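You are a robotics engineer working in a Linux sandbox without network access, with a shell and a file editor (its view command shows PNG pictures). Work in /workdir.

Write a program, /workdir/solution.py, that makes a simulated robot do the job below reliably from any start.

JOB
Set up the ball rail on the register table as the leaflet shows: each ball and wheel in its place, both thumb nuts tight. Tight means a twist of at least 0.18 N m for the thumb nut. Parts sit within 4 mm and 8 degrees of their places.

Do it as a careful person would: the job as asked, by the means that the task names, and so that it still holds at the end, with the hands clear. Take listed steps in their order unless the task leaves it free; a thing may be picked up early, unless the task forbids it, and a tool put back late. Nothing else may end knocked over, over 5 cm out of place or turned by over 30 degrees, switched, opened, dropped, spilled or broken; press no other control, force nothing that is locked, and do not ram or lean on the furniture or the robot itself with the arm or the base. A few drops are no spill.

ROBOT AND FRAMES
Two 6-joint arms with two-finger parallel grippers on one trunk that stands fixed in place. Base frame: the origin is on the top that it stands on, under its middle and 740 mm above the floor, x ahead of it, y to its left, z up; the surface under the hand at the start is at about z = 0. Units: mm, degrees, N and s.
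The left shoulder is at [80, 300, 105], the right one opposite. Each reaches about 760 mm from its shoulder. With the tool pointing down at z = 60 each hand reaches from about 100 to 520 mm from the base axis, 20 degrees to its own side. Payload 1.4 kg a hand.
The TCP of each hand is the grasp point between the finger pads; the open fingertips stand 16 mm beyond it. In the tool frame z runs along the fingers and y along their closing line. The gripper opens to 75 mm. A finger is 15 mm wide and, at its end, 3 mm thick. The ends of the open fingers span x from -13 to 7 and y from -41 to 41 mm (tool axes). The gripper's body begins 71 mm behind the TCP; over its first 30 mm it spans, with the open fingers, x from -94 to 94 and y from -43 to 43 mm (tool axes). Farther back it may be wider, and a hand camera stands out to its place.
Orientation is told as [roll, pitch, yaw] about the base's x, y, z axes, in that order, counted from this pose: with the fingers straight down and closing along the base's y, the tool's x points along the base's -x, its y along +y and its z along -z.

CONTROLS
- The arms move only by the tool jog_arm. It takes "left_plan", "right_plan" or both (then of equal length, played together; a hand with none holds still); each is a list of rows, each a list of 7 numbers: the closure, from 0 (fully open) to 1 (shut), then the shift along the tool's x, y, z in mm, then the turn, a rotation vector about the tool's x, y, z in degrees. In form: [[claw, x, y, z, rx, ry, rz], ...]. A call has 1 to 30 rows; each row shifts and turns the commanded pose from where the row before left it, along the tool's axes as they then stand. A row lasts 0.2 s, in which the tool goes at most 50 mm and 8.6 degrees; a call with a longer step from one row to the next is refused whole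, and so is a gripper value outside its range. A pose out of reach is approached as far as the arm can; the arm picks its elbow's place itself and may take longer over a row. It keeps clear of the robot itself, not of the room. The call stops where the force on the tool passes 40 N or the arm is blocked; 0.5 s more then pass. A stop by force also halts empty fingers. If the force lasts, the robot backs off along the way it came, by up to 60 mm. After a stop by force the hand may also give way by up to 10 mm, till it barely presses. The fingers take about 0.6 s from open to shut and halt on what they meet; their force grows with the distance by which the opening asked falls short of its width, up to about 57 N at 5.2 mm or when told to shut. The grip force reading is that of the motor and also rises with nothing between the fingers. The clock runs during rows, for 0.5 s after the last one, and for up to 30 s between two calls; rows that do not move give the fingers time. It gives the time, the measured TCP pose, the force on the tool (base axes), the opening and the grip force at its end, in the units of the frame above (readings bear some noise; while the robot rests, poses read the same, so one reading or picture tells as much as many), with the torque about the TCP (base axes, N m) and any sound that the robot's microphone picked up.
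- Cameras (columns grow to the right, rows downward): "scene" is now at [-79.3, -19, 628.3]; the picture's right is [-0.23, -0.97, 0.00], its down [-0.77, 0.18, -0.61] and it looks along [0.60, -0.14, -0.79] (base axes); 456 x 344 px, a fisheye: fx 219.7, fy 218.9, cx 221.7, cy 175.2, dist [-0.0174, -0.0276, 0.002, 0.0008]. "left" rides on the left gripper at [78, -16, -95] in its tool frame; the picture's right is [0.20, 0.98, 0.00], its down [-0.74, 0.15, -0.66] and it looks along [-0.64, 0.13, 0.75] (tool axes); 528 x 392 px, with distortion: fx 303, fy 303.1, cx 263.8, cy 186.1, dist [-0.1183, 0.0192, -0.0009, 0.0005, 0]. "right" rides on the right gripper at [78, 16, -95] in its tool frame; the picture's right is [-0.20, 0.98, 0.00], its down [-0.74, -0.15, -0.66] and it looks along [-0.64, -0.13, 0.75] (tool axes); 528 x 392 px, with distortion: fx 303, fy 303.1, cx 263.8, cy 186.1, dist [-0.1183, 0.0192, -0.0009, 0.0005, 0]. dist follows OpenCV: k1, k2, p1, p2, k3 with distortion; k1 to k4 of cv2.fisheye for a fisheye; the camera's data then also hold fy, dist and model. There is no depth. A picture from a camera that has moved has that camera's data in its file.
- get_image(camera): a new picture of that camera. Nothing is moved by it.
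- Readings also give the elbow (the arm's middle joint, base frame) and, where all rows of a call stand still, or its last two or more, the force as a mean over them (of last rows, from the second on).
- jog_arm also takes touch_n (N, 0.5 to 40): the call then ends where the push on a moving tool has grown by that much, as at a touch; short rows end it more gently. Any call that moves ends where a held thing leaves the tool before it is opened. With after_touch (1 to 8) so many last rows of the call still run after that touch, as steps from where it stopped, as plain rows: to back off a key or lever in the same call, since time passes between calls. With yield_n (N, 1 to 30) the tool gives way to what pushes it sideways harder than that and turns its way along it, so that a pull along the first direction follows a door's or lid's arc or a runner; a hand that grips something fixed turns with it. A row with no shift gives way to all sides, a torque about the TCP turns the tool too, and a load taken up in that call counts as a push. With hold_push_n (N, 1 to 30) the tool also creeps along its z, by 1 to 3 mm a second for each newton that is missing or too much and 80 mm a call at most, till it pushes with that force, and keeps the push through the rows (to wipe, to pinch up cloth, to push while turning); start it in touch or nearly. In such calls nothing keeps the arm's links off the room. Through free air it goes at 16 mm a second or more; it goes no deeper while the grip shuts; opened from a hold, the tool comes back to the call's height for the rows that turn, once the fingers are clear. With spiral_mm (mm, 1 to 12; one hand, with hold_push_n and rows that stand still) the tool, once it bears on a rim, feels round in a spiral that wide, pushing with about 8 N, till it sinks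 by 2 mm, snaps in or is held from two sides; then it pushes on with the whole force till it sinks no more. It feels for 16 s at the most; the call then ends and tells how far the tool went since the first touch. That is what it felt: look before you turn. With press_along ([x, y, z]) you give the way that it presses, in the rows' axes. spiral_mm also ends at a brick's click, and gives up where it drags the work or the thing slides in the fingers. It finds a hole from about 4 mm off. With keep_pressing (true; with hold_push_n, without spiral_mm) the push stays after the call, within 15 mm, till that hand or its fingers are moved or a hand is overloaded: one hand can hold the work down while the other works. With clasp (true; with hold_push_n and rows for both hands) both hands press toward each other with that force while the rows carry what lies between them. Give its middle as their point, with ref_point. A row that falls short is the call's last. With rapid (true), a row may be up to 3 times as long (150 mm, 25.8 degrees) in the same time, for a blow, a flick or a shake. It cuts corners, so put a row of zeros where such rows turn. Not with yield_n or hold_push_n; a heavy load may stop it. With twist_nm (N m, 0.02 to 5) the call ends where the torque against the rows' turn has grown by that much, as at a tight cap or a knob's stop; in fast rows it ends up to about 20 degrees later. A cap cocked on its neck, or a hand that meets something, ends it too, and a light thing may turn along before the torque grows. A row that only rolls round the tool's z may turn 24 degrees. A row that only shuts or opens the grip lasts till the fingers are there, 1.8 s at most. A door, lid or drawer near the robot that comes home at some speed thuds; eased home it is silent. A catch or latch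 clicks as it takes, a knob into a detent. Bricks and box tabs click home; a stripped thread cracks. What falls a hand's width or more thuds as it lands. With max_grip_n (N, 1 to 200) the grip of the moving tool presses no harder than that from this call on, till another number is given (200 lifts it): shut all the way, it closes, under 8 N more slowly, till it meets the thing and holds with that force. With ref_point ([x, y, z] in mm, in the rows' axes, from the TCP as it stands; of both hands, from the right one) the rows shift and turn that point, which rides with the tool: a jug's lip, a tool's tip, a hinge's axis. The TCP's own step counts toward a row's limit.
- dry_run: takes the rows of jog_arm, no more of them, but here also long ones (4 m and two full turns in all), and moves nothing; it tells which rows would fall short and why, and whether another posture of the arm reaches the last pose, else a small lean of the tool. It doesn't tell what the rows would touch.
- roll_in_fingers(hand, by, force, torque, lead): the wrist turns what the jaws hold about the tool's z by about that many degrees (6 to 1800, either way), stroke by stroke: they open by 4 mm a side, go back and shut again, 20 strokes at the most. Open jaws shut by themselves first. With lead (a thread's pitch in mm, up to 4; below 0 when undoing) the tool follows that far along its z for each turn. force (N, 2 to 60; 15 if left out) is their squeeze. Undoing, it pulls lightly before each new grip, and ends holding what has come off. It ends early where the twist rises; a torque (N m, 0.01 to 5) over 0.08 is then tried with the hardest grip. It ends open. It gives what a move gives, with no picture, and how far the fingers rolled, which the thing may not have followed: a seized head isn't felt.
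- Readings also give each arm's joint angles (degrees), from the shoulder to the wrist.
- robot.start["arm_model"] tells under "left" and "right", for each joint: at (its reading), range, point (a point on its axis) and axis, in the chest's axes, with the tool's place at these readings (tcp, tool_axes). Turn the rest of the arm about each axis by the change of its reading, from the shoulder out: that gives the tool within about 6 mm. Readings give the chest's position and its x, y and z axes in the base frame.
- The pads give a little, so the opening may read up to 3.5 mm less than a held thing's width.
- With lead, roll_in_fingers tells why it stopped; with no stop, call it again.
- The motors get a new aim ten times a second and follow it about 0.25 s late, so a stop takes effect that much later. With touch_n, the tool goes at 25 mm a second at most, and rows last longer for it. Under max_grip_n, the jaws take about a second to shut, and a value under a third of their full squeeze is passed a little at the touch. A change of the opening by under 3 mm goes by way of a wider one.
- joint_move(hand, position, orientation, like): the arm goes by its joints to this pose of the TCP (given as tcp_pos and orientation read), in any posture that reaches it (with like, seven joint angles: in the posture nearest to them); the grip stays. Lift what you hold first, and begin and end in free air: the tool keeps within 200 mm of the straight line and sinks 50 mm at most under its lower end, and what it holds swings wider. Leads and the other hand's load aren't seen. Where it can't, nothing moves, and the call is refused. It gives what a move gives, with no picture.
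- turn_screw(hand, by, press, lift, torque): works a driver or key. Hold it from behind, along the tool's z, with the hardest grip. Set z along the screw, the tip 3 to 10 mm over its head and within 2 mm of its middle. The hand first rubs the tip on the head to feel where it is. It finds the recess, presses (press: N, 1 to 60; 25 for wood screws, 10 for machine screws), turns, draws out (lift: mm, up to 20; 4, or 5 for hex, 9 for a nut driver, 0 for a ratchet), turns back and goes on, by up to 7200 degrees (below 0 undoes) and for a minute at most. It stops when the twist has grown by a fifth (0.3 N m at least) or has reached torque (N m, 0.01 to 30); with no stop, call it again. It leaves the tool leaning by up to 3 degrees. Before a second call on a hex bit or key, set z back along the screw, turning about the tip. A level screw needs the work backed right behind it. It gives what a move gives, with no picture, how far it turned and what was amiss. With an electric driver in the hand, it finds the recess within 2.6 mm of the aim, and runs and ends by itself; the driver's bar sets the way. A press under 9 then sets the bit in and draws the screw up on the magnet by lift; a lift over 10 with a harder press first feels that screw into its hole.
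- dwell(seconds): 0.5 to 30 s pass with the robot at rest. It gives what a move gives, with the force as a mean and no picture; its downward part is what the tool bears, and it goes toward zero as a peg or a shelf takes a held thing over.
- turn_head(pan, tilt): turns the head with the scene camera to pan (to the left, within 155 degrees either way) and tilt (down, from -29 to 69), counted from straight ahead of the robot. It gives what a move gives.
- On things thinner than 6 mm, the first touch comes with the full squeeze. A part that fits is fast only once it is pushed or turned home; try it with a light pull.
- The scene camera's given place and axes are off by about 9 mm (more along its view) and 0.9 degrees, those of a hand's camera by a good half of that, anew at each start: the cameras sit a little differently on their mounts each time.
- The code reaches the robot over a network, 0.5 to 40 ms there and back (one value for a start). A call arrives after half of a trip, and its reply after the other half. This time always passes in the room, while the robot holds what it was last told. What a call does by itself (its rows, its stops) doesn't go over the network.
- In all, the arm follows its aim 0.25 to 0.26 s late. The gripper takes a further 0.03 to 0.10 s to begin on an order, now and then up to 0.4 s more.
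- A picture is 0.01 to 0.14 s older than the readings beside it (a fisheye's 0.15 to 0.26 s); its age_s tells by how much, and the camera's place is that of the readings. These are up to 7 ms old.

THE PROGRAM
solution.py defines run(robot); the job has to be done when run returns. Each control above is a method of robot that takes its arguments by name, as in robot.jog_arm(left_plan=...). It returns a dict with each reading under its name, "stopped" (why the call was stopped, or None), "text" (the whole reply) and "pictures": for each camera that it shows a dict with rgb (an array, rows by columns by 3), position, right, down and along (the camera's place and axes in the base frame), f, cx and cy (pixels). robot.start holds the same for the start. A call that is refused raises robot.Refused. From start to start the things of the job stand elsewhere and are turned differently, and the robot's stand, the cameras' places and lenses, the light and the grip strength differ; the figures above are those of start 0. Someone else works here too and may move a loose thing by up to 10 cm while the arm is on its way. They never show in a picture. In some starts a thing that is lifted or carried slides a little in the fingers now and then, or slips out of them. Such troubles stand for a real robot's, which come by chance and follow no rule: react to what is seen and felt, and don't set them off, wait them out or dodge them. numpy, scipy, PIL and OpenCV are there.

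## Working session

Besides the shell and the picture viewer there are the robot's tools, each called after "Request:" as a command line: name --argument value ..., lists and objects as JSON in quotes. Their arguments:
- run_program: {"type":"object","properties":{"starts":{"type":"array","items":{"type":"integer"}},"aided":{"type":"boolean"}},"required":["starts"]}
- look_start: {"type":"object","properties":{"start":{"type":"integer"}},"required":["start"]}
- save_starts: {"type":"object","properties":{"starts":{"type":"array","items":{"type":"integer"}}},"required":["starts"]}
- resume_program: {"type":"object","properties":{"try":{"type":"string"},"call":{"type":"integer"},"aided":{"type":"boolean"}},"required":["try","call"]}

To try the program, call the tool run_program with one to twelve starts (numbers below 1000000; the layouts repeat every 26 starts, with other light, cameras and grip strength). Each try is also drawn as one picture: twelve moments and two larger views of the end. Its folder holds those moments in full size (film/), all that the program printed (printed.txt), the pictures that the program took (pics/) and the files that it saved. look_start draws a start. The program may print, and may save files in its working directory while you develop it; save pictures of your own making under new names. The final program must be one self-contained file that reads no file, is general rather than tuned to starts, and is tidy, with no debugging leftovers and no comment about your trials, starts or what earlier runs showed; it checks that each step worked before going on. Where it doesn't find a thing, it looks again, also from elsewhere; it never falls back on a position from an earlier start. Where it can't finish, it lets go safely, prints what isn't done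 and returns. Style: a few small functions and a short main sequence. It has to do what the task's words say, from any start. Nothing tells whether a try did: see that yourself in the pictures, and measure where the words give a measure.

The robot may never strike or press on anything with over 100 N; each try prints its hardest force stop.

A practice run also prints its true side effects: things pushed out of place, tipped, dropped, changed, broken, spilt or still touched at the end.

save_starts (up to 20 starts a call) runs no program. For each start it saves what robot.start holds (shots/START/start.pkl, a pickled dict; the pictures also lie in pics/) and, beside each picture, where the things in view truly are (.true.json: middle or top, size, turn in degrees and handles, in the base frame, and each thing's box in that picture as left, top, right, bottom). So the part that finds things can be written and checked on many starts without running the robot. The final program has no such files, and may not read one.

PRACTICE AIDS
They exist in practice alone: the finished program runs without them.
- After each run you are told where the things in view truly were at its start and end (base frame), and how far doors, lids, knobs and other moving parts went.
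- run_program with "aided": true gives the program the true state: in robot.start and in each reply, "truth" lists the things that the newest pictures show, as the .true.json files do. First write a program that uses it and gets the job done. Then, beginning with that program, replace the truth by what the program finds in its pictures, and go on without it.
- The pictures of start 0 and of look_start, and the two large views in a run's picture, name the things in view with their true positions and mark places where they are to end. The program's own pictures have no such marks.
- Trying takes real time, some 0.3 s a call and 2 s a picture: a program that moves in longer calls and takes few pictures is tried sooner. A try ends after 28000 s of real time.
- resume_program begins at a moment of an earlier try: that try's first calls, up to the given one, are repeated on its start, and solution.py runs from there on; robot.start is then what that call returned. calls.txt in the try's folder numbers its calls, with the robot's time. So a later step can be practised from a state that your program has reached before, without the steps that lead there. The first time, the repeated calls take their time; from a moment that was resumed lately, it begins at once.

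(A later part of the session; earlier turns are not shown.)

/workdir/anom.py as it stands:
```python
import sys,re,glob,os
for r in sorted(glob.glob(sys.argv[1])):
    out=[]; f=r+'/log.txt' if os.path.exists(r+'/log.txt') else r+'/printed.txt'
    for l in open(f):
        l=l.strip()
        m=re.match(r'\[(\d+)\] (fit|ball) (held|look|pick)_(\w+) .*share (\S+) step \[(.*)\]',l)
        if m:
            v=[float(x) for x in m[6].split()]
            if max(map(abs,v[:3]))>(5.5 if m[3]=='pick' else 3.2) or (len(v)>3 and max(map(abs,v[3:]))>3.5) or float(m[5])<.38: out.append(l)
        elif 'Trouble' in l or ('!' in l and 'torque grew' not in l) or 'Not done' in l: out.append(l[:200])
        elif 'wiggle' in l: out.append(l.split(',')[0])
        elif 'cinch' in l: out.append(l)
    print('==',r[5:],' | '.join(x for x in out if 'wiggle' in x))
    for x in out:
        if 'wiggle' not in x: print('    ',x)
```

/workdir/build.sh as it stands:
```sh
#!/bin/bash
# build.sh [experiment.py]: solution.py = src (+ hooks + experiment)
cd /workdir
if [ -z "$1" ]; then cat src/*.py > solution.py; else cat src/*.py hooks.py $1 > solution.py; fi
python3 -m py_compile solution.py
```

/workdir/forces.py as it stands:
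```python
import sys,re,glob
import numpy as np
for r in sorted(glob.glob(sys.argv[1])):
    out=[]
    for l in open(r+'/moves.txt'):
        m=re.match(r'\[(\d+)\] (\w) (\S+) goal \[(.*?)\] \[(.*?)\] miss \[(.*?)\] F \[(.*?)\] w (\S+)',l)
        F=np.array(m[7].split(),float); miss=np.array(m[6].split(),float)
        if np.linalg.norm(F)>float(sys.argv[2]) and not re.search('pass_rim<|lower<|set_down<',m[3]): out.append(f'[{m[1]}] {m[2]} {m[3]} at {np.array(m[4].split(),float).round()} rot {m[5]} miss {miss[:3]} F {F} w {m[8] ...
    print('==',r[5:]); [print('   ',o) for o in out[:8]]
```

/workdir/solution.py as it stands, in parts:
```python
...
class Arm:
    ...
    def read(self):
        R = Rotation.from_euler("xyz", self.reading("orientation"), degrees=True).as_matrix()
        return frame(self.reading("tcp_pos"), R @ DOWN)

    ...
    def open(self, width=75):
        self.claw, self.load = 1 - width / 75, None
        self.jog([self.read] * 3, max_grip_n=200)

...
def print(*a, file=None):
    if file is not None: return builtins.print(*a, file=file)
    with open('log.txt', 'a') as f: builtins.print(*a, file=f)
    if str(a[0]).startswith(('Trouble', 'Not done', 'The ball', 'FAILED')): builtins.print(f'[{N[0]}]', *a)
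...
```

Request:
run_program --starts '[89,90,91,92,93,94,95,96,97,98,99,100]'

```text
start 89: the program ran to its end; ended at 791 s after 504 calls; force stops 0; side effects: none; picture: runs/045_start89/film.png
truly, at the start (base frame, mm): ball rail middle [501.0, -330.0, 13.0], turned -8.0 degrees; keeper bar middle [335.0, 240.0, 15.0], turned 0.0 degrees; rubber wheel middle [403.0, -241.0, 22.0], turned -90.0 degrees; brush wheel middle [403.0, -161.0, 22.0], turned -90.0 degrees; thumb nut middle [443.0, 185.0, 13.0], turned 175.0 degrees; thumb nut middle [400.0, 80.0, 13.0], turned 173.0 degrees; colour strip middle [270.0, 375.0, 14.0], turned 0.0 degrees; post nut middle [395.0, 485.0, 12.0], turned -180.0 degrees; colour strip middle [270.0, 450.0, 14.0], turned 0.0 degrees; orange ink can middle [645.0, 285.0, 46.0], turned -80.0 degrees; leaflet middle [542.0, -62.0, 133.0], turned -91.0 degrees; post nut middle [395.0, 550.0, 12.0], turned -180.0 degrees; green ink can middle [635.0, 420.0, 46.0], turned -87.0 degrees; colour strip middle [270.0, 525.0, 14.0], turned 0.0 degrees; front cover middle [270.0, 600.0, 14.0], turned 0.0 degrees
truly, at the end (base frame, mm): ball rail middle [305.0, -39.0, 28.0], turned 90.0 degrees; keeper bar middle [305.0, -40.0, 35.0], turned -90.0 degrees; steel ball middle [304.0, 17.0, 23.0], turned -44.0 degrees; steel ball middle [306.0, 45.0, 23.0], turned -129.0 degrees; glass ball middle [305.0, -12.0, 23.0], turned -138.0 degrees; glass ball middle [305.0, -39.0, 23.0], turned -62.0 degrees; plastic ball middle [304.0, -96.0, 23.0], turned -43.0 degrees; plastic ball middle [304.0, -68.0, 23.0], turned -124.0 degrees; rubber wheel middle [304.0, 126.0, 34.0], turned -90.0 degrees; brush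 wheel middle [305.0, -205.0, 34.0], turned -90.0 degrees; thumb nut middle [305.0, 75.0, 51.0], turned 117.0 degrees; thumb nut middle [305.0, -155.0, 51.0], turned 131.0 degrees; colour strip middle [270.0, 375.0, 14.0], turned 0.0 degrees; colour strip middle [270.0, 450.0, 14.0], turned 0.0 degrees; colour strip middle [270.0, 525.0, 14.0], turned 0.0 degrees; green ink can middle [635.0, 420.0, 46.0], turned -87.0 degrees
[504] The ball rail is set up.

start 90: the program ran to its end; ended at 780 s after 491 calls; force stops 0; side effects: none; picture: runs/045_start90/film.png
truly, at the start (base frame, mm): ball rail middle [387.0, -348.0, 13.0], turned 5.0 degrees; keeper bar middle [285.0, 240.0, 15.0], turned 0.0 degrees; rubber wheel middle [353.0, -241.0, 22.0], turned -90.0 degrees; brush wheel middle [353.0, -161.0, 22.0], turned -90.0 degrees; thumb nut middle [364.0, 143.0, 13.0], turned -172.0 degrees; thumb nut middle [375.0, 12.0, 13.0], turned 173.0 degrees; orange ink can middle [595.0, 285.0, 46.0], turned -80.0 degrees; colour strip middle [220.0, 375.0, 14.0], turned 0.0 degrees; post nut middle [345.0, 485.0, 12.0], turned -180.0 degrees; green ink can middle [585.0, 420.0, 46.0], turned -87.0 degrees; leaflet middle [515.0, -56.0, 133.0], turned -87.0 degrees; colour strip middle [220.0, 525.0, 14.0], turned 0.0 degrees; front cover middle [220.0, 600.0, 14.0], turned 0.0 degrees
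truly, at the end (base frame, mm): ball rail middle [254.0, -39.0, 28.0], turned 90.0 degrees; keeper bar middle [255.0, -39.0, 35.0], turned -90.0 degrees; steel ball middle [254.0, 17.0, 23.0], turned -39.0 degrees; steel ball middle [254.0, 45.0, 23.0], turned -117.0 degrees; rubber wheel middle [254.0, 126.0, 34.0], turned -90.0 degrees; brush wheel middle [255.0, -205.0, 34.0], turned -90.0 degrees; thumb nut middle [255.0, 75.0, 51.0], turned -174.0 degrees; thumb nut middle [255.0, -155.0, 51.0], turned 42.0 degrees; colour strip middle [220.0, 375.0, 14.0], turned 0.0 degrees; colour strip middle [220.0, 450.0, 14.0], turned 0.0 degrees; green ink can middle [585.0, 420.0, 46.0], turned -87.0 degrees; orange ink can middle [595.0, 285.0, 46.0], turned -80.0 degrees; leaflet middle [515.0, -56.0, 133.0], turned -87.0 degrees
[491] The ball rail is set up.

start 91: the program ran to its end; ended at 769 s after 464 calls; force stops 0; side effects: none; picture: runs/045_start91/film.png
truly, at the start (base frame, mm): ball rail middle [291.0, -372.0, 13.0], turned 2.0 degrees; keeper bar middle [248.0, 288.0, 3.0], turned 1.0 degrees; steel ball middle [147.0, -186.0, 16.0], turned -90.0 degrees; glass ball middle [147.0, -270.0, 16.0], turned -90.0 degrees; plastic ball middle [147.0, -228.0, 16.0], turned -90.0 degrees; rubber wheel middle [353.0, -241.0, 22.0], turned -90.0 degrees; brush wheel middle [353.0, -161.0, 22.0], turned -90.0 degrees; thumb nut middle [371.0, 151.0, 13.0], turned 173.0 degrees; thumb nut middle [356.0, 86.0, 13.0], turned 172.0 degrees; orange ink can middle [595.0, 285.0, 46.0], turned -80.0 degrees; colour strip middle [220.0, 375.0, 14.0], turned 0.0 degrees; post nut middle [345.0, 485.0, 12.0], turned -180.0 degrees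; green ink can middle [585.0, 420.0, 46.0], turned -87.0 degrees; colour strip middle [220.0, 450.0, 14.0], turned 0.0 degrees; leaflet middle [525.0, -77.0, 133.0], turned -93.0 degrees; post nut middle [345.0, 550.0, 12.0], turned -180.0 degrees
truly, at the end (base frame, mm): ball rail middle [256.0, -40.0, 28.0], turned 90.0 degrees; keeper bar middle [256.0, -40.0, 35.0], turned -90.0 degrees; steel ball middle [256.0, 17.0, 23.0], turned -35.0 degrees; steel ball middle [255.0, 44.0, 23.0], turned -116.0 degrees; glass ball middle [256.0, -12.0, 23.0], turned -139.0 degrees; glass ball middle [256.0, -40.0, 23.0], turned 14.0 degrees; rubber wheel middle [255.0, 125.0, 34.0], turned -90.0 degrees; brush wheel middle [256.0, -206.0, 34.0], turned -90.0 degrees; thumb nut middle [255.0, 75.0, 51.0], turned 158.0 degrees; thumb nut middle [255.0, -155.0, 51.0], turned 143.0 degrees; colour strip middle [220.0, 375.0, 14.0], turned 0.0 degrees; colour strip middle [220.0, 450.0, 14.0], turned 0.0 degrees; green ink can middle [585.0, 420.0, 46.0], turned -87.0 degrees; orange ink can middle [595.0, 285.0, 46.0], turned -80.0 degrees; leaflet middle [525.0, -77.0, 133.0], turned -93.0 degrees
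[314] Trouble: the thumb nut has been moved
[464] The ball rail is set up.

start 92: the program ran to its end; ended at 818 s after 521 calls; force stops 0; side effects: none; picture: runs/045_start92/film.png
truly, at the start (base frame, mm): ball rail middle [364.0, -351.0, 13.0], turned -5.0 degrees; keeper bar middle [376.0, 283.0, 3.0], turned -5.0 degrees; steel ball middle [197.0, 125.0, 16.0], turned -90.0 degrees; glass ball middle [197.0, 167.0, 16.0], turned -90.0 degrees; plastic ball middle [197.0, 83.0, 16.0], turned -90.0 degrees; rubber wheel middle [403.0, -241.0, 22.0], turned -90.0 degrees; brush wheel middle [403.0, -161.0, 22.0], turned -90.0 degrees; thumb nut middle [432.0, 198.0, 13.0], turned 169.0 degrees; thumb nut middle [410.0, 3.0, 13.0], turned -177.0 degrees; colour strip middle [270.0, 375.0, 14.0], turned 0.0 degrees; post nut middle [395.0, 485.0, 12.0], turned -180.0 degrees; colour strip middle [270.0, 450.0, 14.0], turned 0.0 degrees; orange ink can middle [645.0, 285.0, 46.0], turned -80.0 degrees; post nut middle [395.0, 550.0, 12.0], turned -180.0 degrees; green ink can middle [635.0, 420.0, 46.0], turned -87.0 degrees; colour strip middle [270.0, 525.0, 14.0], turned 0.0 degrees
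truly, at the end (base frame, mm): ball rail middle [304.0, -40.0, 28.0], turned 90.0 degrees; keeper bar middle [305.0, -41.0, 35.0], turned -90.0 degrees; rubber wheel middle [304.0, 126.0, 34.0], turned -90.0 degrees; brush wheel middle [305.0, -206.0, 34.0], turned -90.0 degrees; thumb nut middle [305.0, 75.0, 51.0], turned 161.0 degrees; thumb nut middle [305.0, -155.0, 51.0], turned 76.0 degrees; colour strip middle [270.0, 375.0, 14.0], turned 0.0 degrees; colour strip middle [270.0, 450.0, 14.0], turned 0.0 degrees; post nut middle [395.0, 485.0, 12.0], turned -180.0 degrees; colour strip middle [270.0, 525.0, 14.0], turned 0.0 degrees; post nut middle [395.0, 550.0, 12.0], turned -180.0 degrees; front cover middle [270.0, 600.0, 14.0], turned 0.0 degrees; green ink can middle [635.0, 420.0, 46.0], turned -87.0 degrees; orange ink can middle [645.0, 285.0, 46.0], turned -80.0 degrees; back cover middle [380.0, 750.0, 31.0], turned -90.0 degrees; leaflet middle [570.0, -67.0, 133.0], turned -96.0 degrees
[521] The ball rail is set up.

start 93: the program ran to its end; ended at 841 s after 530 calls; force stops 0; side effects: none; picture: runs/045_start93/film.png
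truly, at the start (base frame, mm): ball rail middle [314.0, -425.0, 13.0], turned 9.0 degrees; keeper bar middle [335.0, 190.0, 15.0], turned 0.0 degrees; steel ball middle [197.0, 75.0, 16.0], turned -90.0 degrees; glass ball middle [197.0, 117.0, 16.0], turned -90.0 degrees; plastic ball middle [197.0, 33.0, 16.0], turned -90.0 degrees; rubber wheel middle [403.0, -291.0, 22.0], turned -90.0 degrees; brush wheel middle [403.0, -211.0, 22.0], turned -90.0 degrees; thumb nut middle [449.0, 1.0, 13.0], turned 175.0 degrees; thumb nut middle [439.0, 58.0, 13.0], turned 152.0 degrees; colour strip middle [270.0, 325.0, 14.0], turned 0.0 degrees; post nut middle [395.0, 435.0, 12.0], turned -180.0 degrees; colour strip middle [270.0, 400.0, 14.0], turned 0.0 degrees; post nut middle [395.0, 500.0, 12.0], turned -180.0 degrees; colour strip middle [270.0, 475.0, 14.0], turned 0.0 degrees; leaflet middle [600.0, -136.0, 133.0], turned -89.0 degrees; green ink can middle [635.0, 370.0, 46.0], turned -87.0 degrees
truly, at the end (base frame, mm): ball rail middle [305.0, -89.0, 28.0], turned 90.0 degrees; keeper bar middle [305.0, -89.0, 35.0], turned -90.0 degrees; steel ball middle [306.0, -6.0, 23.0], turned -116.0 degrees; plastic ball middle [305.0, -173.0, 23.0], turned 10.0 degrees; rubber wheel middle [306.0, 77.0, 34.0], turned 90.0 degrees; brush wheel middle [306.0, -255.0, 34.0], turned -90.0 degrees; thumb nut middle [305.0, -205.0, 51.0], turned 135.0 degrees; thumb nut middle [305.0, 25.0, 51.0], turned 174.0 degrees; colour strip middle [270.0, 400.0, 14.0], turned 0.0 degrees; colour strip middle [270.0, 325.0, 14.0], turned 0.0 degrees; colour strip middle [270.0, 475.0, 14.0], turned 0.0 degrees; green ink can middle [635.0, 370.0, 46.0], turned -87.0 degrees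; leaflet middle [600.0, -136.0, 133.0], turned -89.0 degrees; orange ink can middle [645.0, 235.0, 46.0], turned -80.0 degrees; leaflet middle [604.0, 700.0, 133.0], turned -90.0 degrees
[530] The ball rail is set up.

start 94: the program ran to its end; ended at 819 s after 516 calls; force stops 0; side effects: none; picture: runs/045_start94/film.png
truly, at the start (base frame, mm): ball rail middle [356.0, -357.0, 13.0], turned 9.0 degrees; keeper bar middle [285.0, 240.0, 15.0], turned 0.0 degrees; steel ball middle [147.0, -186.0, 16.0], turned -90.0 degrees; glass ball middle [147.0, -270.0, 16.0], turned -90.0 degrees; plastic ball middle [147.0, -144.0, 16.0], turned -90.0 degrees; plastic ball middle [147.0, -228.0, 16.0], turned -90.0 degrees; rubber wheel middle [353.0, -241.0, 22.0], turned -90.0 degrees; brush wheel middle [353.0, -161.0, 22.0], turned -90.0 degrees; thumb nut middle [384.0, 151.0, 13.0], turned 158.0 degrees; thumb nut middle [341.0, 60.0, 13.0], turned 177.0 degrees; orange ink can middle [595.0, 285.0, 46.0], turned -80.0 degrees; colour strip middle [220.0, 375.0, 14.0], turned 0.0 degrees; post nut middle [345.0, 485.0, 12.0], turned -180.0 degrees; green ink can middle [585.0, 420.0, 46.0], turned -87.0 degrees; leaflet middle [543.0, -44.0, 133.0], turned -90.0 degrees; colour strip middle [220.0, 525.0, 14.0], turned 0.0 degrees
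truly, at the end (base frame, mm): ball rail middle [254.0, -40.0, 28.0], turned 90.0 degrees; keeper bar middle [255.0, -40.0, 35.0], turned -90.0 degrees; steel ball middle [255.0, 16.0, 23.0], turned -38.0 degrees; steel ball middle [254.0, 45.0, 23.0], turned -116.0 degrees; glass ball middle [255.0, -12.0, 23.0], turned -153.0 degrees; glass ball middle [254.0, -40.0, 23.0], turned 6.0 degrees; plastic ball middle [255.0, -96.0, 23.0], turned -64.0 degrees; plastic ball middle [255.0, -68.0, 23.0], turned -137.0 degrees; rubber wheel middle [254.0, 125.0, 34.0], turned -90.0 degrees; brush wheel middle [255.0, -206.0, 34.0], turned -90.0 degrees; thumb nut middle [255.0, 75.0, 51.0], turned 139.0 degrees; thumb nut middle [255.0, -155.0, 51.0], turned 86.0 degrees; colour strip middle [220.0, 375.0, 14.0], turned 0.0 degrees; colour strip middle [220.0, 450.0, 14.0], turned 0.0 degrees; post nut middle [345.0, 485.0, 12.0], turned -180.0 degrees; green ink can middle [585.0, 420.0, 46.0], turned -87.0 degrees
[339] Trouble: the thumb nut has been moved
[516] The ball rail is set up.

start 95: the program ran to its end; ended at 749 s after 466 calls; force stops 0; side effects: none; picture: runs/045_start95/film.png
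truly, at the start (base frame, mm): ball rail middle [399.0, -392.0, 13.0], turned 6.0 degrees; keeper bar middle [353.0, 234.0, 3.0], turned -3.0 degrees; steel ball middle [197.0, 75.0, 16.0], turned -90.0 degrees; glass ball middle [197.0, 117.0, 16.0], turned -90.0 degrees; plastic ball middle [197.0, 33.0, 16.0], turned -90.0 degrees; rubber wheel middle [403.0, -291.0, 22.0], turned -90.0 degrees; brush wheel middle [403.0, -211.0, 22.0], turned -90.0 degrees; thumb nut middle [399.0, 105.0, 13.0], turned -172.0 degrees; thumb nut middle [409.0, -3.0, 13.0], turned 163.0 degrees; colour strip middle [270.0, 325.0, 14.0], turned 0.0 degrees; post nut middle [395.0, 435.0, 12.0], turned -180.0 degrees; colour strip middle [270.0, 400.0, 14.0], turned 0.0 degrees; post nut middle [395.0, 500.0, 12.0], turned -180.0 degrees; colour strip middle [270.0, 475.0, 14.0], turned 0.0 degrees; green ink can middle [635.0, 370.0, 46.0], turned -87.0 degrees; orange ink can middle [645.0, 235.0, 46.0], turned -80.0 degrees
truly, at the end (base frame, mm): ball rail middle [304.0, -90.0, 28.0], turned 90.0 degrees; keeper bar middle [304.0, -89.0, 35.0], turned -90.0 degrees; steel ball middle [304.0, -33.0, 23.0], turned -2.0 degrees; steel ball middle [304.0, -5.0, 23.0], turned -118.0 degrees; glass ball middle [304.0, -62.0, 23.0], turned -124.0 degrees; rubber wheel middle [304.0, 75.0, 34.0], turned -90.0 degrees; brush wheel middle [305.0, -256.0, 34.0], turned -90.0 degrees; thumb nut middle [305.0, 25.0, 51.0], turned -178.0 degrees; thumb nut middle [305.0, -205.0, 51.0], turned 75.0 degrees; colour strip middle [270.0, 400.0, 14.0], turned 0.0 degrees; colour strip middle [270.0, 325.0, 14.0], turned 0.0 degrees; post nut middle [395.0, 435.0, 12.0], turned -180.0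 degrees; colour strip middle [270.0, 475.0, 14.0], turned 0.0 degrees; green ink can middle [635.0, 370.0, 46.0], turned -87.0 degrees; orange ink can middle [645.0, 235.0, 46.0], turned -80.0 degrees; leaflet middle [552.0, -70.0, 133.0], turned -94.0 degrees
[466] The ball rail is set up.

start 96: the program ran to its end; ended at 765 s after 484 calls; force stops 0; side effects: none; picture: runs/045_start96/film.png
truly, at the start (base frame, mm): ball rail middle [356.0, -324.0, 13.0], turned 1.0 degrees; keeper bar middle [285.0, 240.0, 15.0], turned 0.0 degrees; rubber wheel middle [353.0, -241.0, 22.0], turned -90.0 degrees; brush wheel middle [353.0, -161.0, 22.0], turned -90.0 degrees; thumb nut middle [374.0, 158.0, 13.0], turned -158.0 degrees; thumb nut middle [368.0, 95.0, 13.0], turned 143.0 degrees; orange ink can middle [595.0, 285.0, 46.0], turned -80.0 degrees; post nut middle [345.0, 485.0, 12.0], turned -180.0 degrees; colour strip middle [220.0, 375.0, 14.0], turned 0.0 degrees; green ink can middle [585.0, 420.0, 46.0], turned -87.0 degrees; colour strip middle [220.0, 450.0, 14.0], turned 0.0 degrees; leaflet middle [552.0, -68.0, 133.0], turned -89.0 degrees; post nut middle [345.0, 550.0, 12.0], turned -180.0 degrees; colour strip middle [220.0, 525.0, 14.0], turned 0.0 degrees; front cover middle [220.0, 600.0, 14.0], turned 0.0 degrees
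truly, at the end (base frame, mm): ball rail middle [254.0, -40.0, 28.0], turned 90.0 degrees; keeper bar middle [255.0, -41.0, 35.0], turned -90.0 degrees; steel ball middle [255.0, 15.0, 23.0], turned -97.0 degrees; steel ball middle [254.0, 43.0, 23.0], turned -114.0 degrees; glass ball middle [255.0, -12.0, 23.0], turned -104.0 degrees; glass ball middle [254.0, -41.0, 23.0], turned 18.0 degrees; plastic ball middle [254.0, -69.0, 23.0], turned -111.0 degrees; rubber wheel middle [255.0, 125.0, 34.0], turned -91.0 degrees; brush wheel middle [256.0, -206.0, 34.0], turned -90.0 degrees; thumb nut middle [255.0, 75.0, 51.0], turned 124.0 degrees; thumb nut middle [255.0, -155.0, 51.0], turned 22.0 degrees; colour strip middle [220.0, 375.0, 14.0], turned 0.0 degrees; colour strip middle [220.0, 450.0, 14.0], turned 0.0 degrees; green ink can middle [585.0, 420.0, 46.0], turned -87.0 degrees; orange ink can middle [595.0, 285.0, 46.0], turned -80.0 degrees; leaflet middle [552.0, -68.0, 133.0], turned -89.0 degrees
[314] Trouble: the thumb nut has been moved
[484] The ball rail is set up.

start 97: the program ran to its end; ended at 750 s after 470 calls; force stops 0; side effects: none; picture: runs/045_start97/film.png
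truly, at the start (base frame, mm): ball rail middle [355.0, -355.0, 13.0], turned -16.0 degrees; keeper bar middle [292.0, 291.0, 3.0], turned -6.0 degrees; rubber wheel middle [353.0, -241.0, 22.0], turned -90.0 degrees; brush wheel middle [353.0, -161.0, 22.0], turned -90.0 degrees; thumb nut middle [371.0, 195.0, 13.0], turned -163.0 degrees; thumb nut middle [360.0, 9.0, 13.0], turned -173.0 degrees; orange ink can middle [595.0, 285.0, 46.0], turned -80.0 degrees; colour strip middle [220.0, 375.0, 14.0], turned 0.0 degrees; post nut middle [345.0, 485.0, 12.0], turned -180.0 degrees; green ink can middle [585.0, 420.0, 46.0], turned -87.0 degrees; leaflet middle [530.0, -39.0, 133.0], turned -85.0 degrees; colour strip middle [220.0, 525.0, 14.0], turned 0.0 degrees; front cover middle [220.0, 600.0, 14.0], turned 0.0 degrees
truly, at the end (base frame, mm): ball rail middle [255.0, -40.0, 28.0], turned 90.0 degrees; keeper bar middle [254.0, -39.0, 35.0], turned -90.0 degrees; steel ball middle [256.0, 16.0, 23.0], turned -45.0 degrees; steel ball middle [255.0, 45.0, 23.0], turned -112.0 degrees; glass ball middle [255.0, -11.0, 23.0], turned -139.0 degrees; rubber wheel middle [255.0, 124.0, 34.0], turned -90.0 degrees; brush wheel middle [256.0, -205.0, 34.0], turned -90.0 degrees; thumb nut middle [255.0, 75.0, 51.0], turned 83.0 degrees; thumb nut middle [255.0, -155.0, 51.0], turned 114.0 degrees; colour strip middle [220.0, 375.0, 14.0], turned 0.0 degrees; colour strip middle [220.0, 450.0, 14.0], turned 0.0 degrees; post nut middle [345.0, 485.0, 12.0], turned -180.0 degrees; post nut middle [345.0, 550.0, 12.0], turned -180.0 degrees; front cover middle [220.0, 600.0, 14.0], turned 0.0 degrees; green ink can middle [585.0, 420.0, 46.0], turned -87.0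 degrees; orange ink can middle [595.0, 285.0, 46.0], turned -80.0 degrees
[470] The ball rail is set up.

start 98: the program ran to its end; ended at 794 s after 485 calls; force stops 0; side effects: none; picture: runs/045_start98/film.png
truly, at the start (base frame, mm): ball rail middle [335.0, -383.0, 13.0], turned 12.0 degrees; keeper bar middle [285.0, 240.0, 15.0], turned 0.0 degrees; glass ball middle [147.0, 167.0, 16.0], turned -90.0 degrees; rubber wheel middle [353.0, -241.0, 22.0], turned -90.0 degrees; brush wheel middle [353.0, -161.0, 22.0], turned -90.0 degrees; thumb nut middle [363.0, 172.0, 13.0], turned 178.0 degrees; thumb nut middle [361.0, 76.0, 13.0], turned -163.0 degrees; orange ink can middle [595.0, 285.0, 46.0], turned -80.0 degrees; colour strip middle [220.0, 375.0, 14.0], turned 0.0 degrees; post nut middle [345.0, 485.0, 12.0], turned -180.0 degrees; green ink can middle [585.0, 420.0, 46.0], turned -87.0 degrees; leaflet middle [525.0, -70.0, 133.0], turned -94.0 degrees; colour strip middle [220.0, 525.0, 14.0], turned 0.0 degrees; front cover middle [220.0, 600.0, 14.0], turned 0.0 degrees
truly, at the end (base frame, mm): ball rail middle [255.0, -39.0, 28.0], turned 90.0 degrees; keeper bar middle [256.0, -40.0, 35.0], turned -90.0 degrees; steel ball middle [254.0, 16.0, 23.0], turned -30.0 degrees; steel ball middle [255.0, 45.0, 23.0], turned -115.0 degrees; glass ball middle [255.0, -12.0, 23.0], turned -141.0 degrees; glass ball middle [254.0, -39.0, 23.0], turned -1.0 degrees; plastic ball middle [255.0, -96.0, 23.0], turned -66.0 degrees; plastic ball middle [254.0, -68.0, 23.0], turned -113.0 degrees; rubber wheel middle [254.0, 125.0, 34.0], turned -90.0 degrees; brush wheel middle [255.0, -204.0, 34.0], turned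 -90.0 degrees; thumb nut middle [255.0, 75.0, 51.0], turned 109.0 degrees; thumb nut middle [255.0, -155.0, 51.0], turned 117.0 degrees; colour strip middle [220.0, 375.0, 14.0], turned 0.0 degrees; colour strip middle [220.0, 450.0, 14.0], turned 0.0 degrees; post nut middle [345.0, 485.0, 12.0], turned -180.0 degrees; post nut middle [345.0, 550.0, 12.0], turned -180.0 degrees
[485] The ball rail is set up.

start 99: the program ran to its end; ended at 790 s after 499 calls; force stops 0; side effects: none; picture: runs/045_start99/film.png
truly, at the start (base frame, mm): ball rail middle [331.0, -441.0, 13.0], turned 20.0 degrees; keeper bar middle [335.0, 190.0, 15.0], turned 0.0 degrees; rubber wheel middle [403.0, -291.0, 22.0], turned -90.0 degrees; brush wheel middle [403.0, -211.0, 22.0], turned -90.0 degrees; thumb nut middle [415.0, 124.0, 13.0], turned 160.0 degrees; thumb nut middle [396.0, 3.0, 13.0], turned 169.0 degrees; colour strip middle [270.0, 325.0, 14.0], turned 0.0 degrees; post nut middle [395.0, 435.0, 12.0], turned -180.0 degrees; colour strip middle [270.0, 400.0, 14.0], turned 0.0 degrees; post nut middle [395.0, 500.0, 12.0], turned -180.0 degrees; colour strip middle [270.0, 475.0, 14.0], turned 0.0 degrees; green ink can middle [635.0, 370.0, 46.0], turned -87.0 degrees; leaflet middle [599.0, -124.0, 133.0], turned -90.0 degrees; orange ink can middle [645.0, 235.0, 46.0], turned -80.0 degrees; front cover middle [270.0, 550.0, 14.0], turned 0.0 degrees; back cover middle [380.0, 700.0, 31.0], turned -90.0 degrees
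truly, at the end (base frame, mm): ball rail middle [305.0, -90.0, 28.0], turned 90.0 degrees; keeper bar middle [305.0, -91.0, 35.0], turned -90.0 degrees; steel ball middle [304.0, -5.0, 23.0], turned -120.0 degrees; rubber wheel middle [305.0, 74.0, 34.0], turned 90.0 degrees; brush wheel middle [305.0, -256.0, 34.0], turned -90.0 degrees; thumb nut middle [305.0, 25.0, 51.0], turned 101.0 degrees; thumb nut middle [305.0, -205.0, 51.0], turned 168.0 degrees; colour strip middle [270.0, 400.0, 14.0], turned 0.0 degrees; colour strip middle [270.0, 325.0, 14.0], turned 0.0 degrees; colour strip middle [270.0, 475.0, 14.0], turned 0.0 degrees; green ink can middle [635.0, 370.0, 46.0], turned -87.0 degrees; leaflet middle [599.0, -124.0, 133.0], turned -90.0 degrees; orange ink can middle [645.0, 235.0, 46.0], turned -80.0 degrees; leaflet middle [604.0, 700.0, 133.0], turned -90.0 degrees
[499] The ball rail is set up.

start 100: the program ran to its end; ended at 805 s after 520 calls; force stops 0; side effects: none; picture: runs/045_start100/film.png
truly, at the start (base frame, mm): ball rail middle [441.0, -333.0, 13.0], turned -4.0 degrees; keeper bar middle [285.0, 240.0, 15.0], turned 0.0 degrees; rubber wheel middle [353.0, -241.0, 22.0], turned -90.0 degrees; brush wheel middle [353.0, -161.0, 22.0], turned -90.0 degrees; thumb nut middle [343.0, 190.0, 13.0], turned -170.0 degrees; thumb nut middle [365.0, 112.0, 13.0], turned 160.0 degrees; orange ink can middle [595.0, 285.0, 46.0], turned -80.0 degrees; colour strip middle [220.0, 375.0, 14.0], turned 0.0 degrees; post nut middle [345.0, 485.0, 12.0], turned -180.0 degrees; green ink can middle [585.0, 420.0, 46.0], turned -87.0 degrees; colour strip middle [220.0, 450.0, 14.0], turned 0.0 degrees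; leaflet middle [529.0, -48.0, 133.0], turned -98.0 degrees; colour strip middle [220.0, 525.0, 14.0], turned 0.0 degrees; front cover middle [220.0, 600.0, 14.0], turned 0.0 degrees
truly, at the end (base frame, mm): ball rail middle [255.0, -39.0, 28.0], turned 90.0 degrees; keeper bar middle [255.0, -39.0, 35.0], turned -90.0 degrees; rubber wheel middle [255.0, 126.0, 34.0], turned -90.0 degrees; brush wheel middle [255.0, -205.0, 34.0], turned -90.0 degrees; thumb nut middle [255.0, 75.0, 51.0], turned 120.0 degrees; thumb nut middle [255.0, -155.0, 51.0], turned 30.0 degrees; colour strip middle [220.0, 375.0, 14.0], turned 0.0 degrees; colour strip middle [220.0, 450.0, 14.0], turned 0.0 degrees; post nut middle [345.0, 485.0, 12.0], turned -180.0 degrees; colour strip middle [220.0, 525.0, 14.0], turned 0.0 degrees; post nut middle [345.0, 550.0, 12.0], turned -180.0 degrees; front cover middle [220.0, 600.0, 14.0], turned 0.0 degrees; green ink can middle [585.0, 420.0, 46.0], turned -87.0 degrees; orange ink can middle [595.0, 285.0, 46.0], turned -80.0 degrees; leaflet middle [529.0, -48.0, 133.0], turned -98.0 degrees
[520] The ball rail is set up.
```

```bash
cd /workdir; for r in runs/043_start46 runs/043_start48 runs/044_start86 runs/045_start91 runs/045_start94 runs/045_start96 runs/044_start74; do echo "== $r"; grep -B4 -A12 "^Trouble" $r/log.txt | grep "choose_grip\|Trouble" | cut -c1-130; done; python3 anom.py 'runs/045*' | grep -v "cinch\|out of reach" | cut -c1-150 | head -40; python3 forces.py 'runs/045*' 11 | grep -v '^=='
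```

```text
== runs/043_start46
   [321] choose_grip ('left', 'thumb nut', array([354.07,  87.87,  -0.04]), 'lean 0 roll -30')
Trouble: the thumb nut has been moved
   [335] choose_grip ('right', 'thumb nut', array([351.28,  33.92,  -0.04]), 'lean 0 roll 45')
== runs/043_start48
   [362] choose_grip ('left', 'thumb nut', array([369.94, 112.5 ,  -0.02]), 'lean 0 roll 15')
Trouble: the thumb nut has been moved
   [377] choose_grip ('left', 'thumb nut', array([419.99, 184.82,  -0.18]), 'lean 0 roll 60')
   [396] choose_grip ('right', 'thumb nut', array([149.41, -31.39,   0.32]), 'lean 0 roll 0')
== runs/044_start86
   [331] choose_grip ('left', 'thumb nut', array([350.59,  84.3 ,   0.02]), 'lean 20 roll 30')
Trouble: the thumb nut has been moved
   [346] choose_grip ('left', 'thumb nut', array([332.81, 171.51,   0.03]), 'lean 0 roll -45')
== runs/045_start91
   [311] choose_grip ('left', 'thumb nut', array([357.92,  81.37,  -0.06]), 'lean 0 roll -15')
Trouble: the thumb nut has been moved
   [325] choose_grip ('right', 'thumb nut', array([331.13,  25.08,  -0.08]), 'lean 0 roll -30')
== runs/045_start94
   [336] choose_grip ('right', 'thumb nut', array([338.36,  69.5 ,  -0.01]), 'lean 0 roll -60')
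Trouble: the thumb nut has been moved
   [351] choose_grip ('left', 'thumb nut', array([373.56, 122.86,  -0.11]), 'lean 0 roll -30')
   [371] choose_grip ('right', 'thumb nut', array([141.63, -20.03,   0.35]), 'lean 0 roll 0')
== runs/045_start96
   [311] choose_grip ('left', 'thumb nut', array([370.92, 102.42,   0.01]), 'lean 0 roll -15')
Trouble: the thumb nut has been moved
   [326] choose_grip ('left', 'thumb nut', array([344.71, 172.17,  -0.01]), 'lean 0 roll -0')
   [344] choose_grip ('right', 'thumb nut', array([148.71, -23.91,   0.3 ]), 'lean 0 roll 0')
== runs/044_start74
Trouble: the ball rail has been moved
== 045_start100 
== 045_start89 [223] wiggle ('keeper bar' | [477] wiggle ('brush wheel' | [485] wiggle ('brush wheel'
     [443] fit held_black n=74 share 0.76 step [-0.13 -0.51 -4.56  0.09  0.    0.01]
== 045_start90 [43] wiggle ('ball rail'
== 045_start91 
     [314] fit pick_black n=154 share 0.02 step [ 7.21 -3.64  0.01  0.    0.01 -0.  ]
     Trouble: the thumb nut has been moved
== 045_start92 [44] wiggle ('ball rail' | [368] wiggle ('thumb nut' | [377] wiggle ('thumb nut'
== 045_start93 [373] wiggle ('thumb nut' | [381] wiggle ('thumb nut' | [389] wiggle ('thumb nut'
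== 045_start94 [239] wiggle ('keeper bar'
     [339] fit pick_black n=154 share 0.08 step [ 5.71 -6.7   0.02  0.01  0.03  0.  ]
     Trouble: the thumb nut has been moved
== 045_start95 
== 045_start96 
     [314] fit pick_black n=154 share 0.02 step [ 0.32  2.18  0.   -0.01  0.    0.  ]
     Trouble: the thumb nut has been moved
== 045_start97 [248] wiggle ('thumb nut'
     [42] fit held_blue n=1224 share 0.64 step [ 0.18 -0.12 -4.94 -0.02 -0.7   0.15]
== 045_start98 
     [467] fit held_orange n=74 share 0.70 step [ 0.05 -0.34 -3.23  0.04 -0.    0.03]
== 045_start99 [358] wiggle ('thumb nut'
```

```bash
cd /workdir && ./build.sh && wc solution.py && (python3 -m pyflakes solution.py 2>&1 | head); python3 - <<'EOF'
import ast,re,collections
s=open('solution.py').read(); t=ast.parse(s)
names=collections.Counter(re.findall(r'[A-Za-z_]\w*',s))
defs=[n.name for n in ast.walk(t) if isinstance(n,(ast.FunctionDef,ast.ClassDef))]+[x.id for n in t.body if isinstance(n,ast.Assign) for tg in n.targets for x in ast.walk(tg) if isinstance(x,ast.Name)]
print('unused',[d for d in defs if names[d]<2])
fs=[n for n in ast.walk(t) if isinstance(n,ast.FunctionDef)]
print(len(fs),'functions; longest',sorted([(n.end_lineno-n.lineno+1,n.name) for n in fs])[-6:])
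for f in fs:
    used={x.id for x in ast.walk(f) if isinstance(x,ast.Name) and isinstance(x.ctx,ast.Load)}
    st={x.id for x in ast.walk(f) if isinstance(x,ast.Name) and isinstance(x.ctx,ast.Store)}|{a.arg for a in f.args.args}
    if st-used-{'_','self'}: print(f.name,st-used-{'_','self'})
print('long lines',sum(len(l)>120 for l in s.split('\n')),max(map(len,s.split('\n'))))
EOF
grep -n "#" solution.py | cut -c1-150
```

```text
 1432  8844 65754 solution.py
python3.13: No module named pyflakes
unused []
150 functions; longest [(17, 'thread_in'), (19, 'refine'), (20, 'calibrate'), (22, 'search'), (25, 'pick'), (25, 'tighten_nut')]
long lines 29 137
13:# ---------------------------------------------------------------- frames
50:# ---------------------------------------------------------------- pictures
52:# Colours as log(red / green), log(blue / green) and log(green) less those of the bench, with their spreads.
127:# ---------------------------------------------------------------- outlines
128:# An outline is an array with one row for each sample of an edge: its point, its direction, the way
129:# to its inner side, the normals of the two faces that meet in it, the colour that grows toward the
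130:# inner side, and (radius of its rounding, length it stands for, weight).
294:# ---------------------------------------------------------------- the things
295:# The table's frame lies on the bench midway between the studs, with y against the red arrow. The
296:# rail and the keeper have their length along x and their underside at z = 0; a nut stands on z = 0.
297:# A ball and a wheel have their frame in their middle, the wheel its axle along y.
390:    patch: tuple  # half the length and width that it covers as seen from above,
391:    level: float  # at this height
392:    rest: float = 0  # the height of its frame where it lies in wait
394:    spread: tuple = ()  # how far its pose may differ from the expected one where it lies,
395:    play: tuple = ()  # and in the fingers
396:    hold: tuple = ()  # the height of the point by which it is held, and how far beyond the TCP that is held
399:    sure: float = 0.5  # the share of a fit above which nothing else is taken for it
475:# ---------------------------------------------------------------- finding things by their colour
520:# ---------------------------------------------------------------- where the hands truly are
547:        self.range[2, 0] = 44  # with a straighter elbow the arm cannot be steered finely
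613:# ---------------------------------------------------------------- arms
901:# ---------------------------------------------------------------- finding things
996:# ---------------------------------------------------------------- picking up and setting down
1228:# ---------------------------------------------------------------- the steps
1382:# ---------------------------------------------------------------- the job
```

```bash
cd /workdir && cat x7.py; for r in runs/036*; do echo "== $r"; cut -c1-140 $r/printed.txt | head -14; done
```

```text
STEPS[:] = [s for s in STEPS if s[1] is not tighten_nut]
_jog = Arm.jog
DROPS = {}
def jog(self, way, **options):
    who = [sys._getframe(i).f_code.co_name for i in range(1, 6)]
    if self.load and self.load in DROPS and not options and ('travel' in who or 'carry' in who or 'rise' in who):
        if DROPS[self.load] < len(way):
            k = DROPS.pop(self.load); _jog(self, way[:k + 1])
            builtins.print(f'[{N[0]}] DROP', self.load.name, (self.pose @ self.in_hand)[:3, 3].round())
            c = 1 - (self.load.width + 8) / 75
            self.cell.call('jog_arm', **{self.side + '_plan': [[c, 0, 0, 0, 0, 0, 0]] * 4 + [[1, 0, 0, 0, 0, 0, 0]] * 3})
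            raise Trouble('injected: the held thing left the tool')
        DROPS[self.load] -= len(way)
    return _jog(self, way, **options)
Arm.jog = jog
def run(robot):
    rng = np.random.default_rng(int(abs(robot.start['left_tcp_pos'][2] * 1000 + robot.start['right_tcp_pos'][2] * 10)))
    for kind in (BARS[rng.integers(2)], BALLS[rng.integers(3)], NUT, WHEELS[rng.integers(2)]): DROPS[kind] = int(rng.integers(1, 10))
    cell = Cell(robot)
    for step in STEPS:
        if not attempt(cell, *step[1:]):
            builtins.print('FAILED', step[0])
            if step[1] is lay_bar: break
    attempt(cell, clear_hands); cell.overview()
== runs/036_start40
[139] DROP glass ball [211. 165.  61.]
[140] Trouble: injected: the held thing left the tool
[244] Trouble: no glass ball is to be seen
[324] Trouble: no glass ball is to be seen
[404] Trouble: no glass ball is to be seen
[482] Trouble: no glass ball is to be seen
[562] Trouble: no glass ball is to be seen
FAILED glass balls in pockets 3 and 4
[634] DROP keeper bar [387. 284.  59.]
[635] Trouble: injected: the held thing left the tool
[685] DROP thumb nut [445. 187.  32.]
[686] Trouble: injected: the held thing left the tool
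[766] DROP rubber wheel [ 399. -250.   39.]
[767] Trouble: injected: the held thing left the tool
== runs/036_start52
[34] DROP ball rail [ 285. -379.   32.]
[35] Trouble: injected: the held thing left the tool
[136] DROP glass ball [148. 161.  70.]
[137] Trouble: injected: the held thing left the tool
[240] Trouble: no glass ball is to be seen
[316] Trouble: no glass ball is to be seen
[392] Trouble: no glass ball is to be seen
[468] Trouble: no glass ball is to be seen
[544] Trouble: no glass ball is to be seen
FAILED glass balls in pockets 3 and 4
[645] DROP thumb nut [345. 155.  34.]
[646] Trouble: injected: the held thing left the tool
[760] DROP brush wheel [ 347. -162.   37.]
[761] Trouble: injected: the held thing left the tool
== runs/036_start53
[31] DROP ball rail [ 329. -356.   13.]
[32] Trouble: injected: the held thing left the tool
[81] DROP steel ball [168. 129.  37.]
[82] Trouble: injected: the held thing left the tool
[290] Trouble: the keeper bar has been moved
[305] Trouble: the left hand cannot grip the keeper bar
[318] Trouble: the left hand cannot grip the keeper bar
[331] Trouble: the left hand cannot grip the keeper bar
[344] Trouble: the left hand cannot grip the keeper bar
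[357] Trouble: the left hand cannot grip the keeper bar
FAILED keeper bar on the studs
== runs/036_start54
[70] DROP steel ball [185.  68.  33.]
[71] Trouble: injected: the held thing left the tool
[128] Trouble: the fingers missed the steel ball
[221] Trouble: no steel ball is to be seen
[315] Trouble: no steel ball is to be seen
[406] Trouble: no steel ball is to be seen
[498] Trouble: no steel ball is to be seen
FAILED steel balls in pockets 1 and 2
[609] DROP keeper bar [264. 233.  51.]
[610] Trouble: injected: the held thing left the tool
[662] DROP thumb nut [404. 120.  24.]
[663] Trouble: injected: the held thing left the tool
[769] DROP brush wheel [ 390. -220.   72.]
[770] Trouble: injected: the held thing left the tool
== runs/036_start55
[32] DROP ball rail [ 310. -371.   27.]
[33] Trouble: injected: the held thing left the tool
[82] DROP steel ball [194.  95.  73.]
[83] Trouble: injected: the held thing left the tool
[285] DROP thumb nut [364. 184.  30.]
[286] Trouble: injected: the held thing left the tool
[404] DROP brush wheel [ 365. -154.   72.]
[405] Trouble: injected: the held thing left the tool
[475] Trouble: no brush wheel is to be seen
[545] Trouble: no brush wheel is to be seen
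[617] Trouble: no brush wheel is to be seen
[685] Trouble: no brush wheel is to be seen
[749] Trouble: no brush wheel is to be seen
FAILED brush wheel in the right fork
== runs/036_start56
[120] DROP glass ball [ 141. -251.   64.]
[121] Trouble: injected: the held thing left the tool
[289] DROP keeper bar [281. 260.  43.]
[290] Trouble: injected: the held thing left the tool
[341] DROP thumb nut [303. 174.  63.]
[342] Trouble: injected: the held thing left the tool
[474] Trouble: no thumb nut is to be seen
[567] Trouble: no thumb nut is to be seen
[664] Trouble: no thumb nut is to be seen
[756] Trouble: no thumb nut is to be seen
[849] Trouble: no thumb nut is to be seen
[942] Trouble: no thumb nut is to be seen
FAILED right thumb nut on its stud
[962] DROP rubber wheel [ 344. -208.  109.]
```

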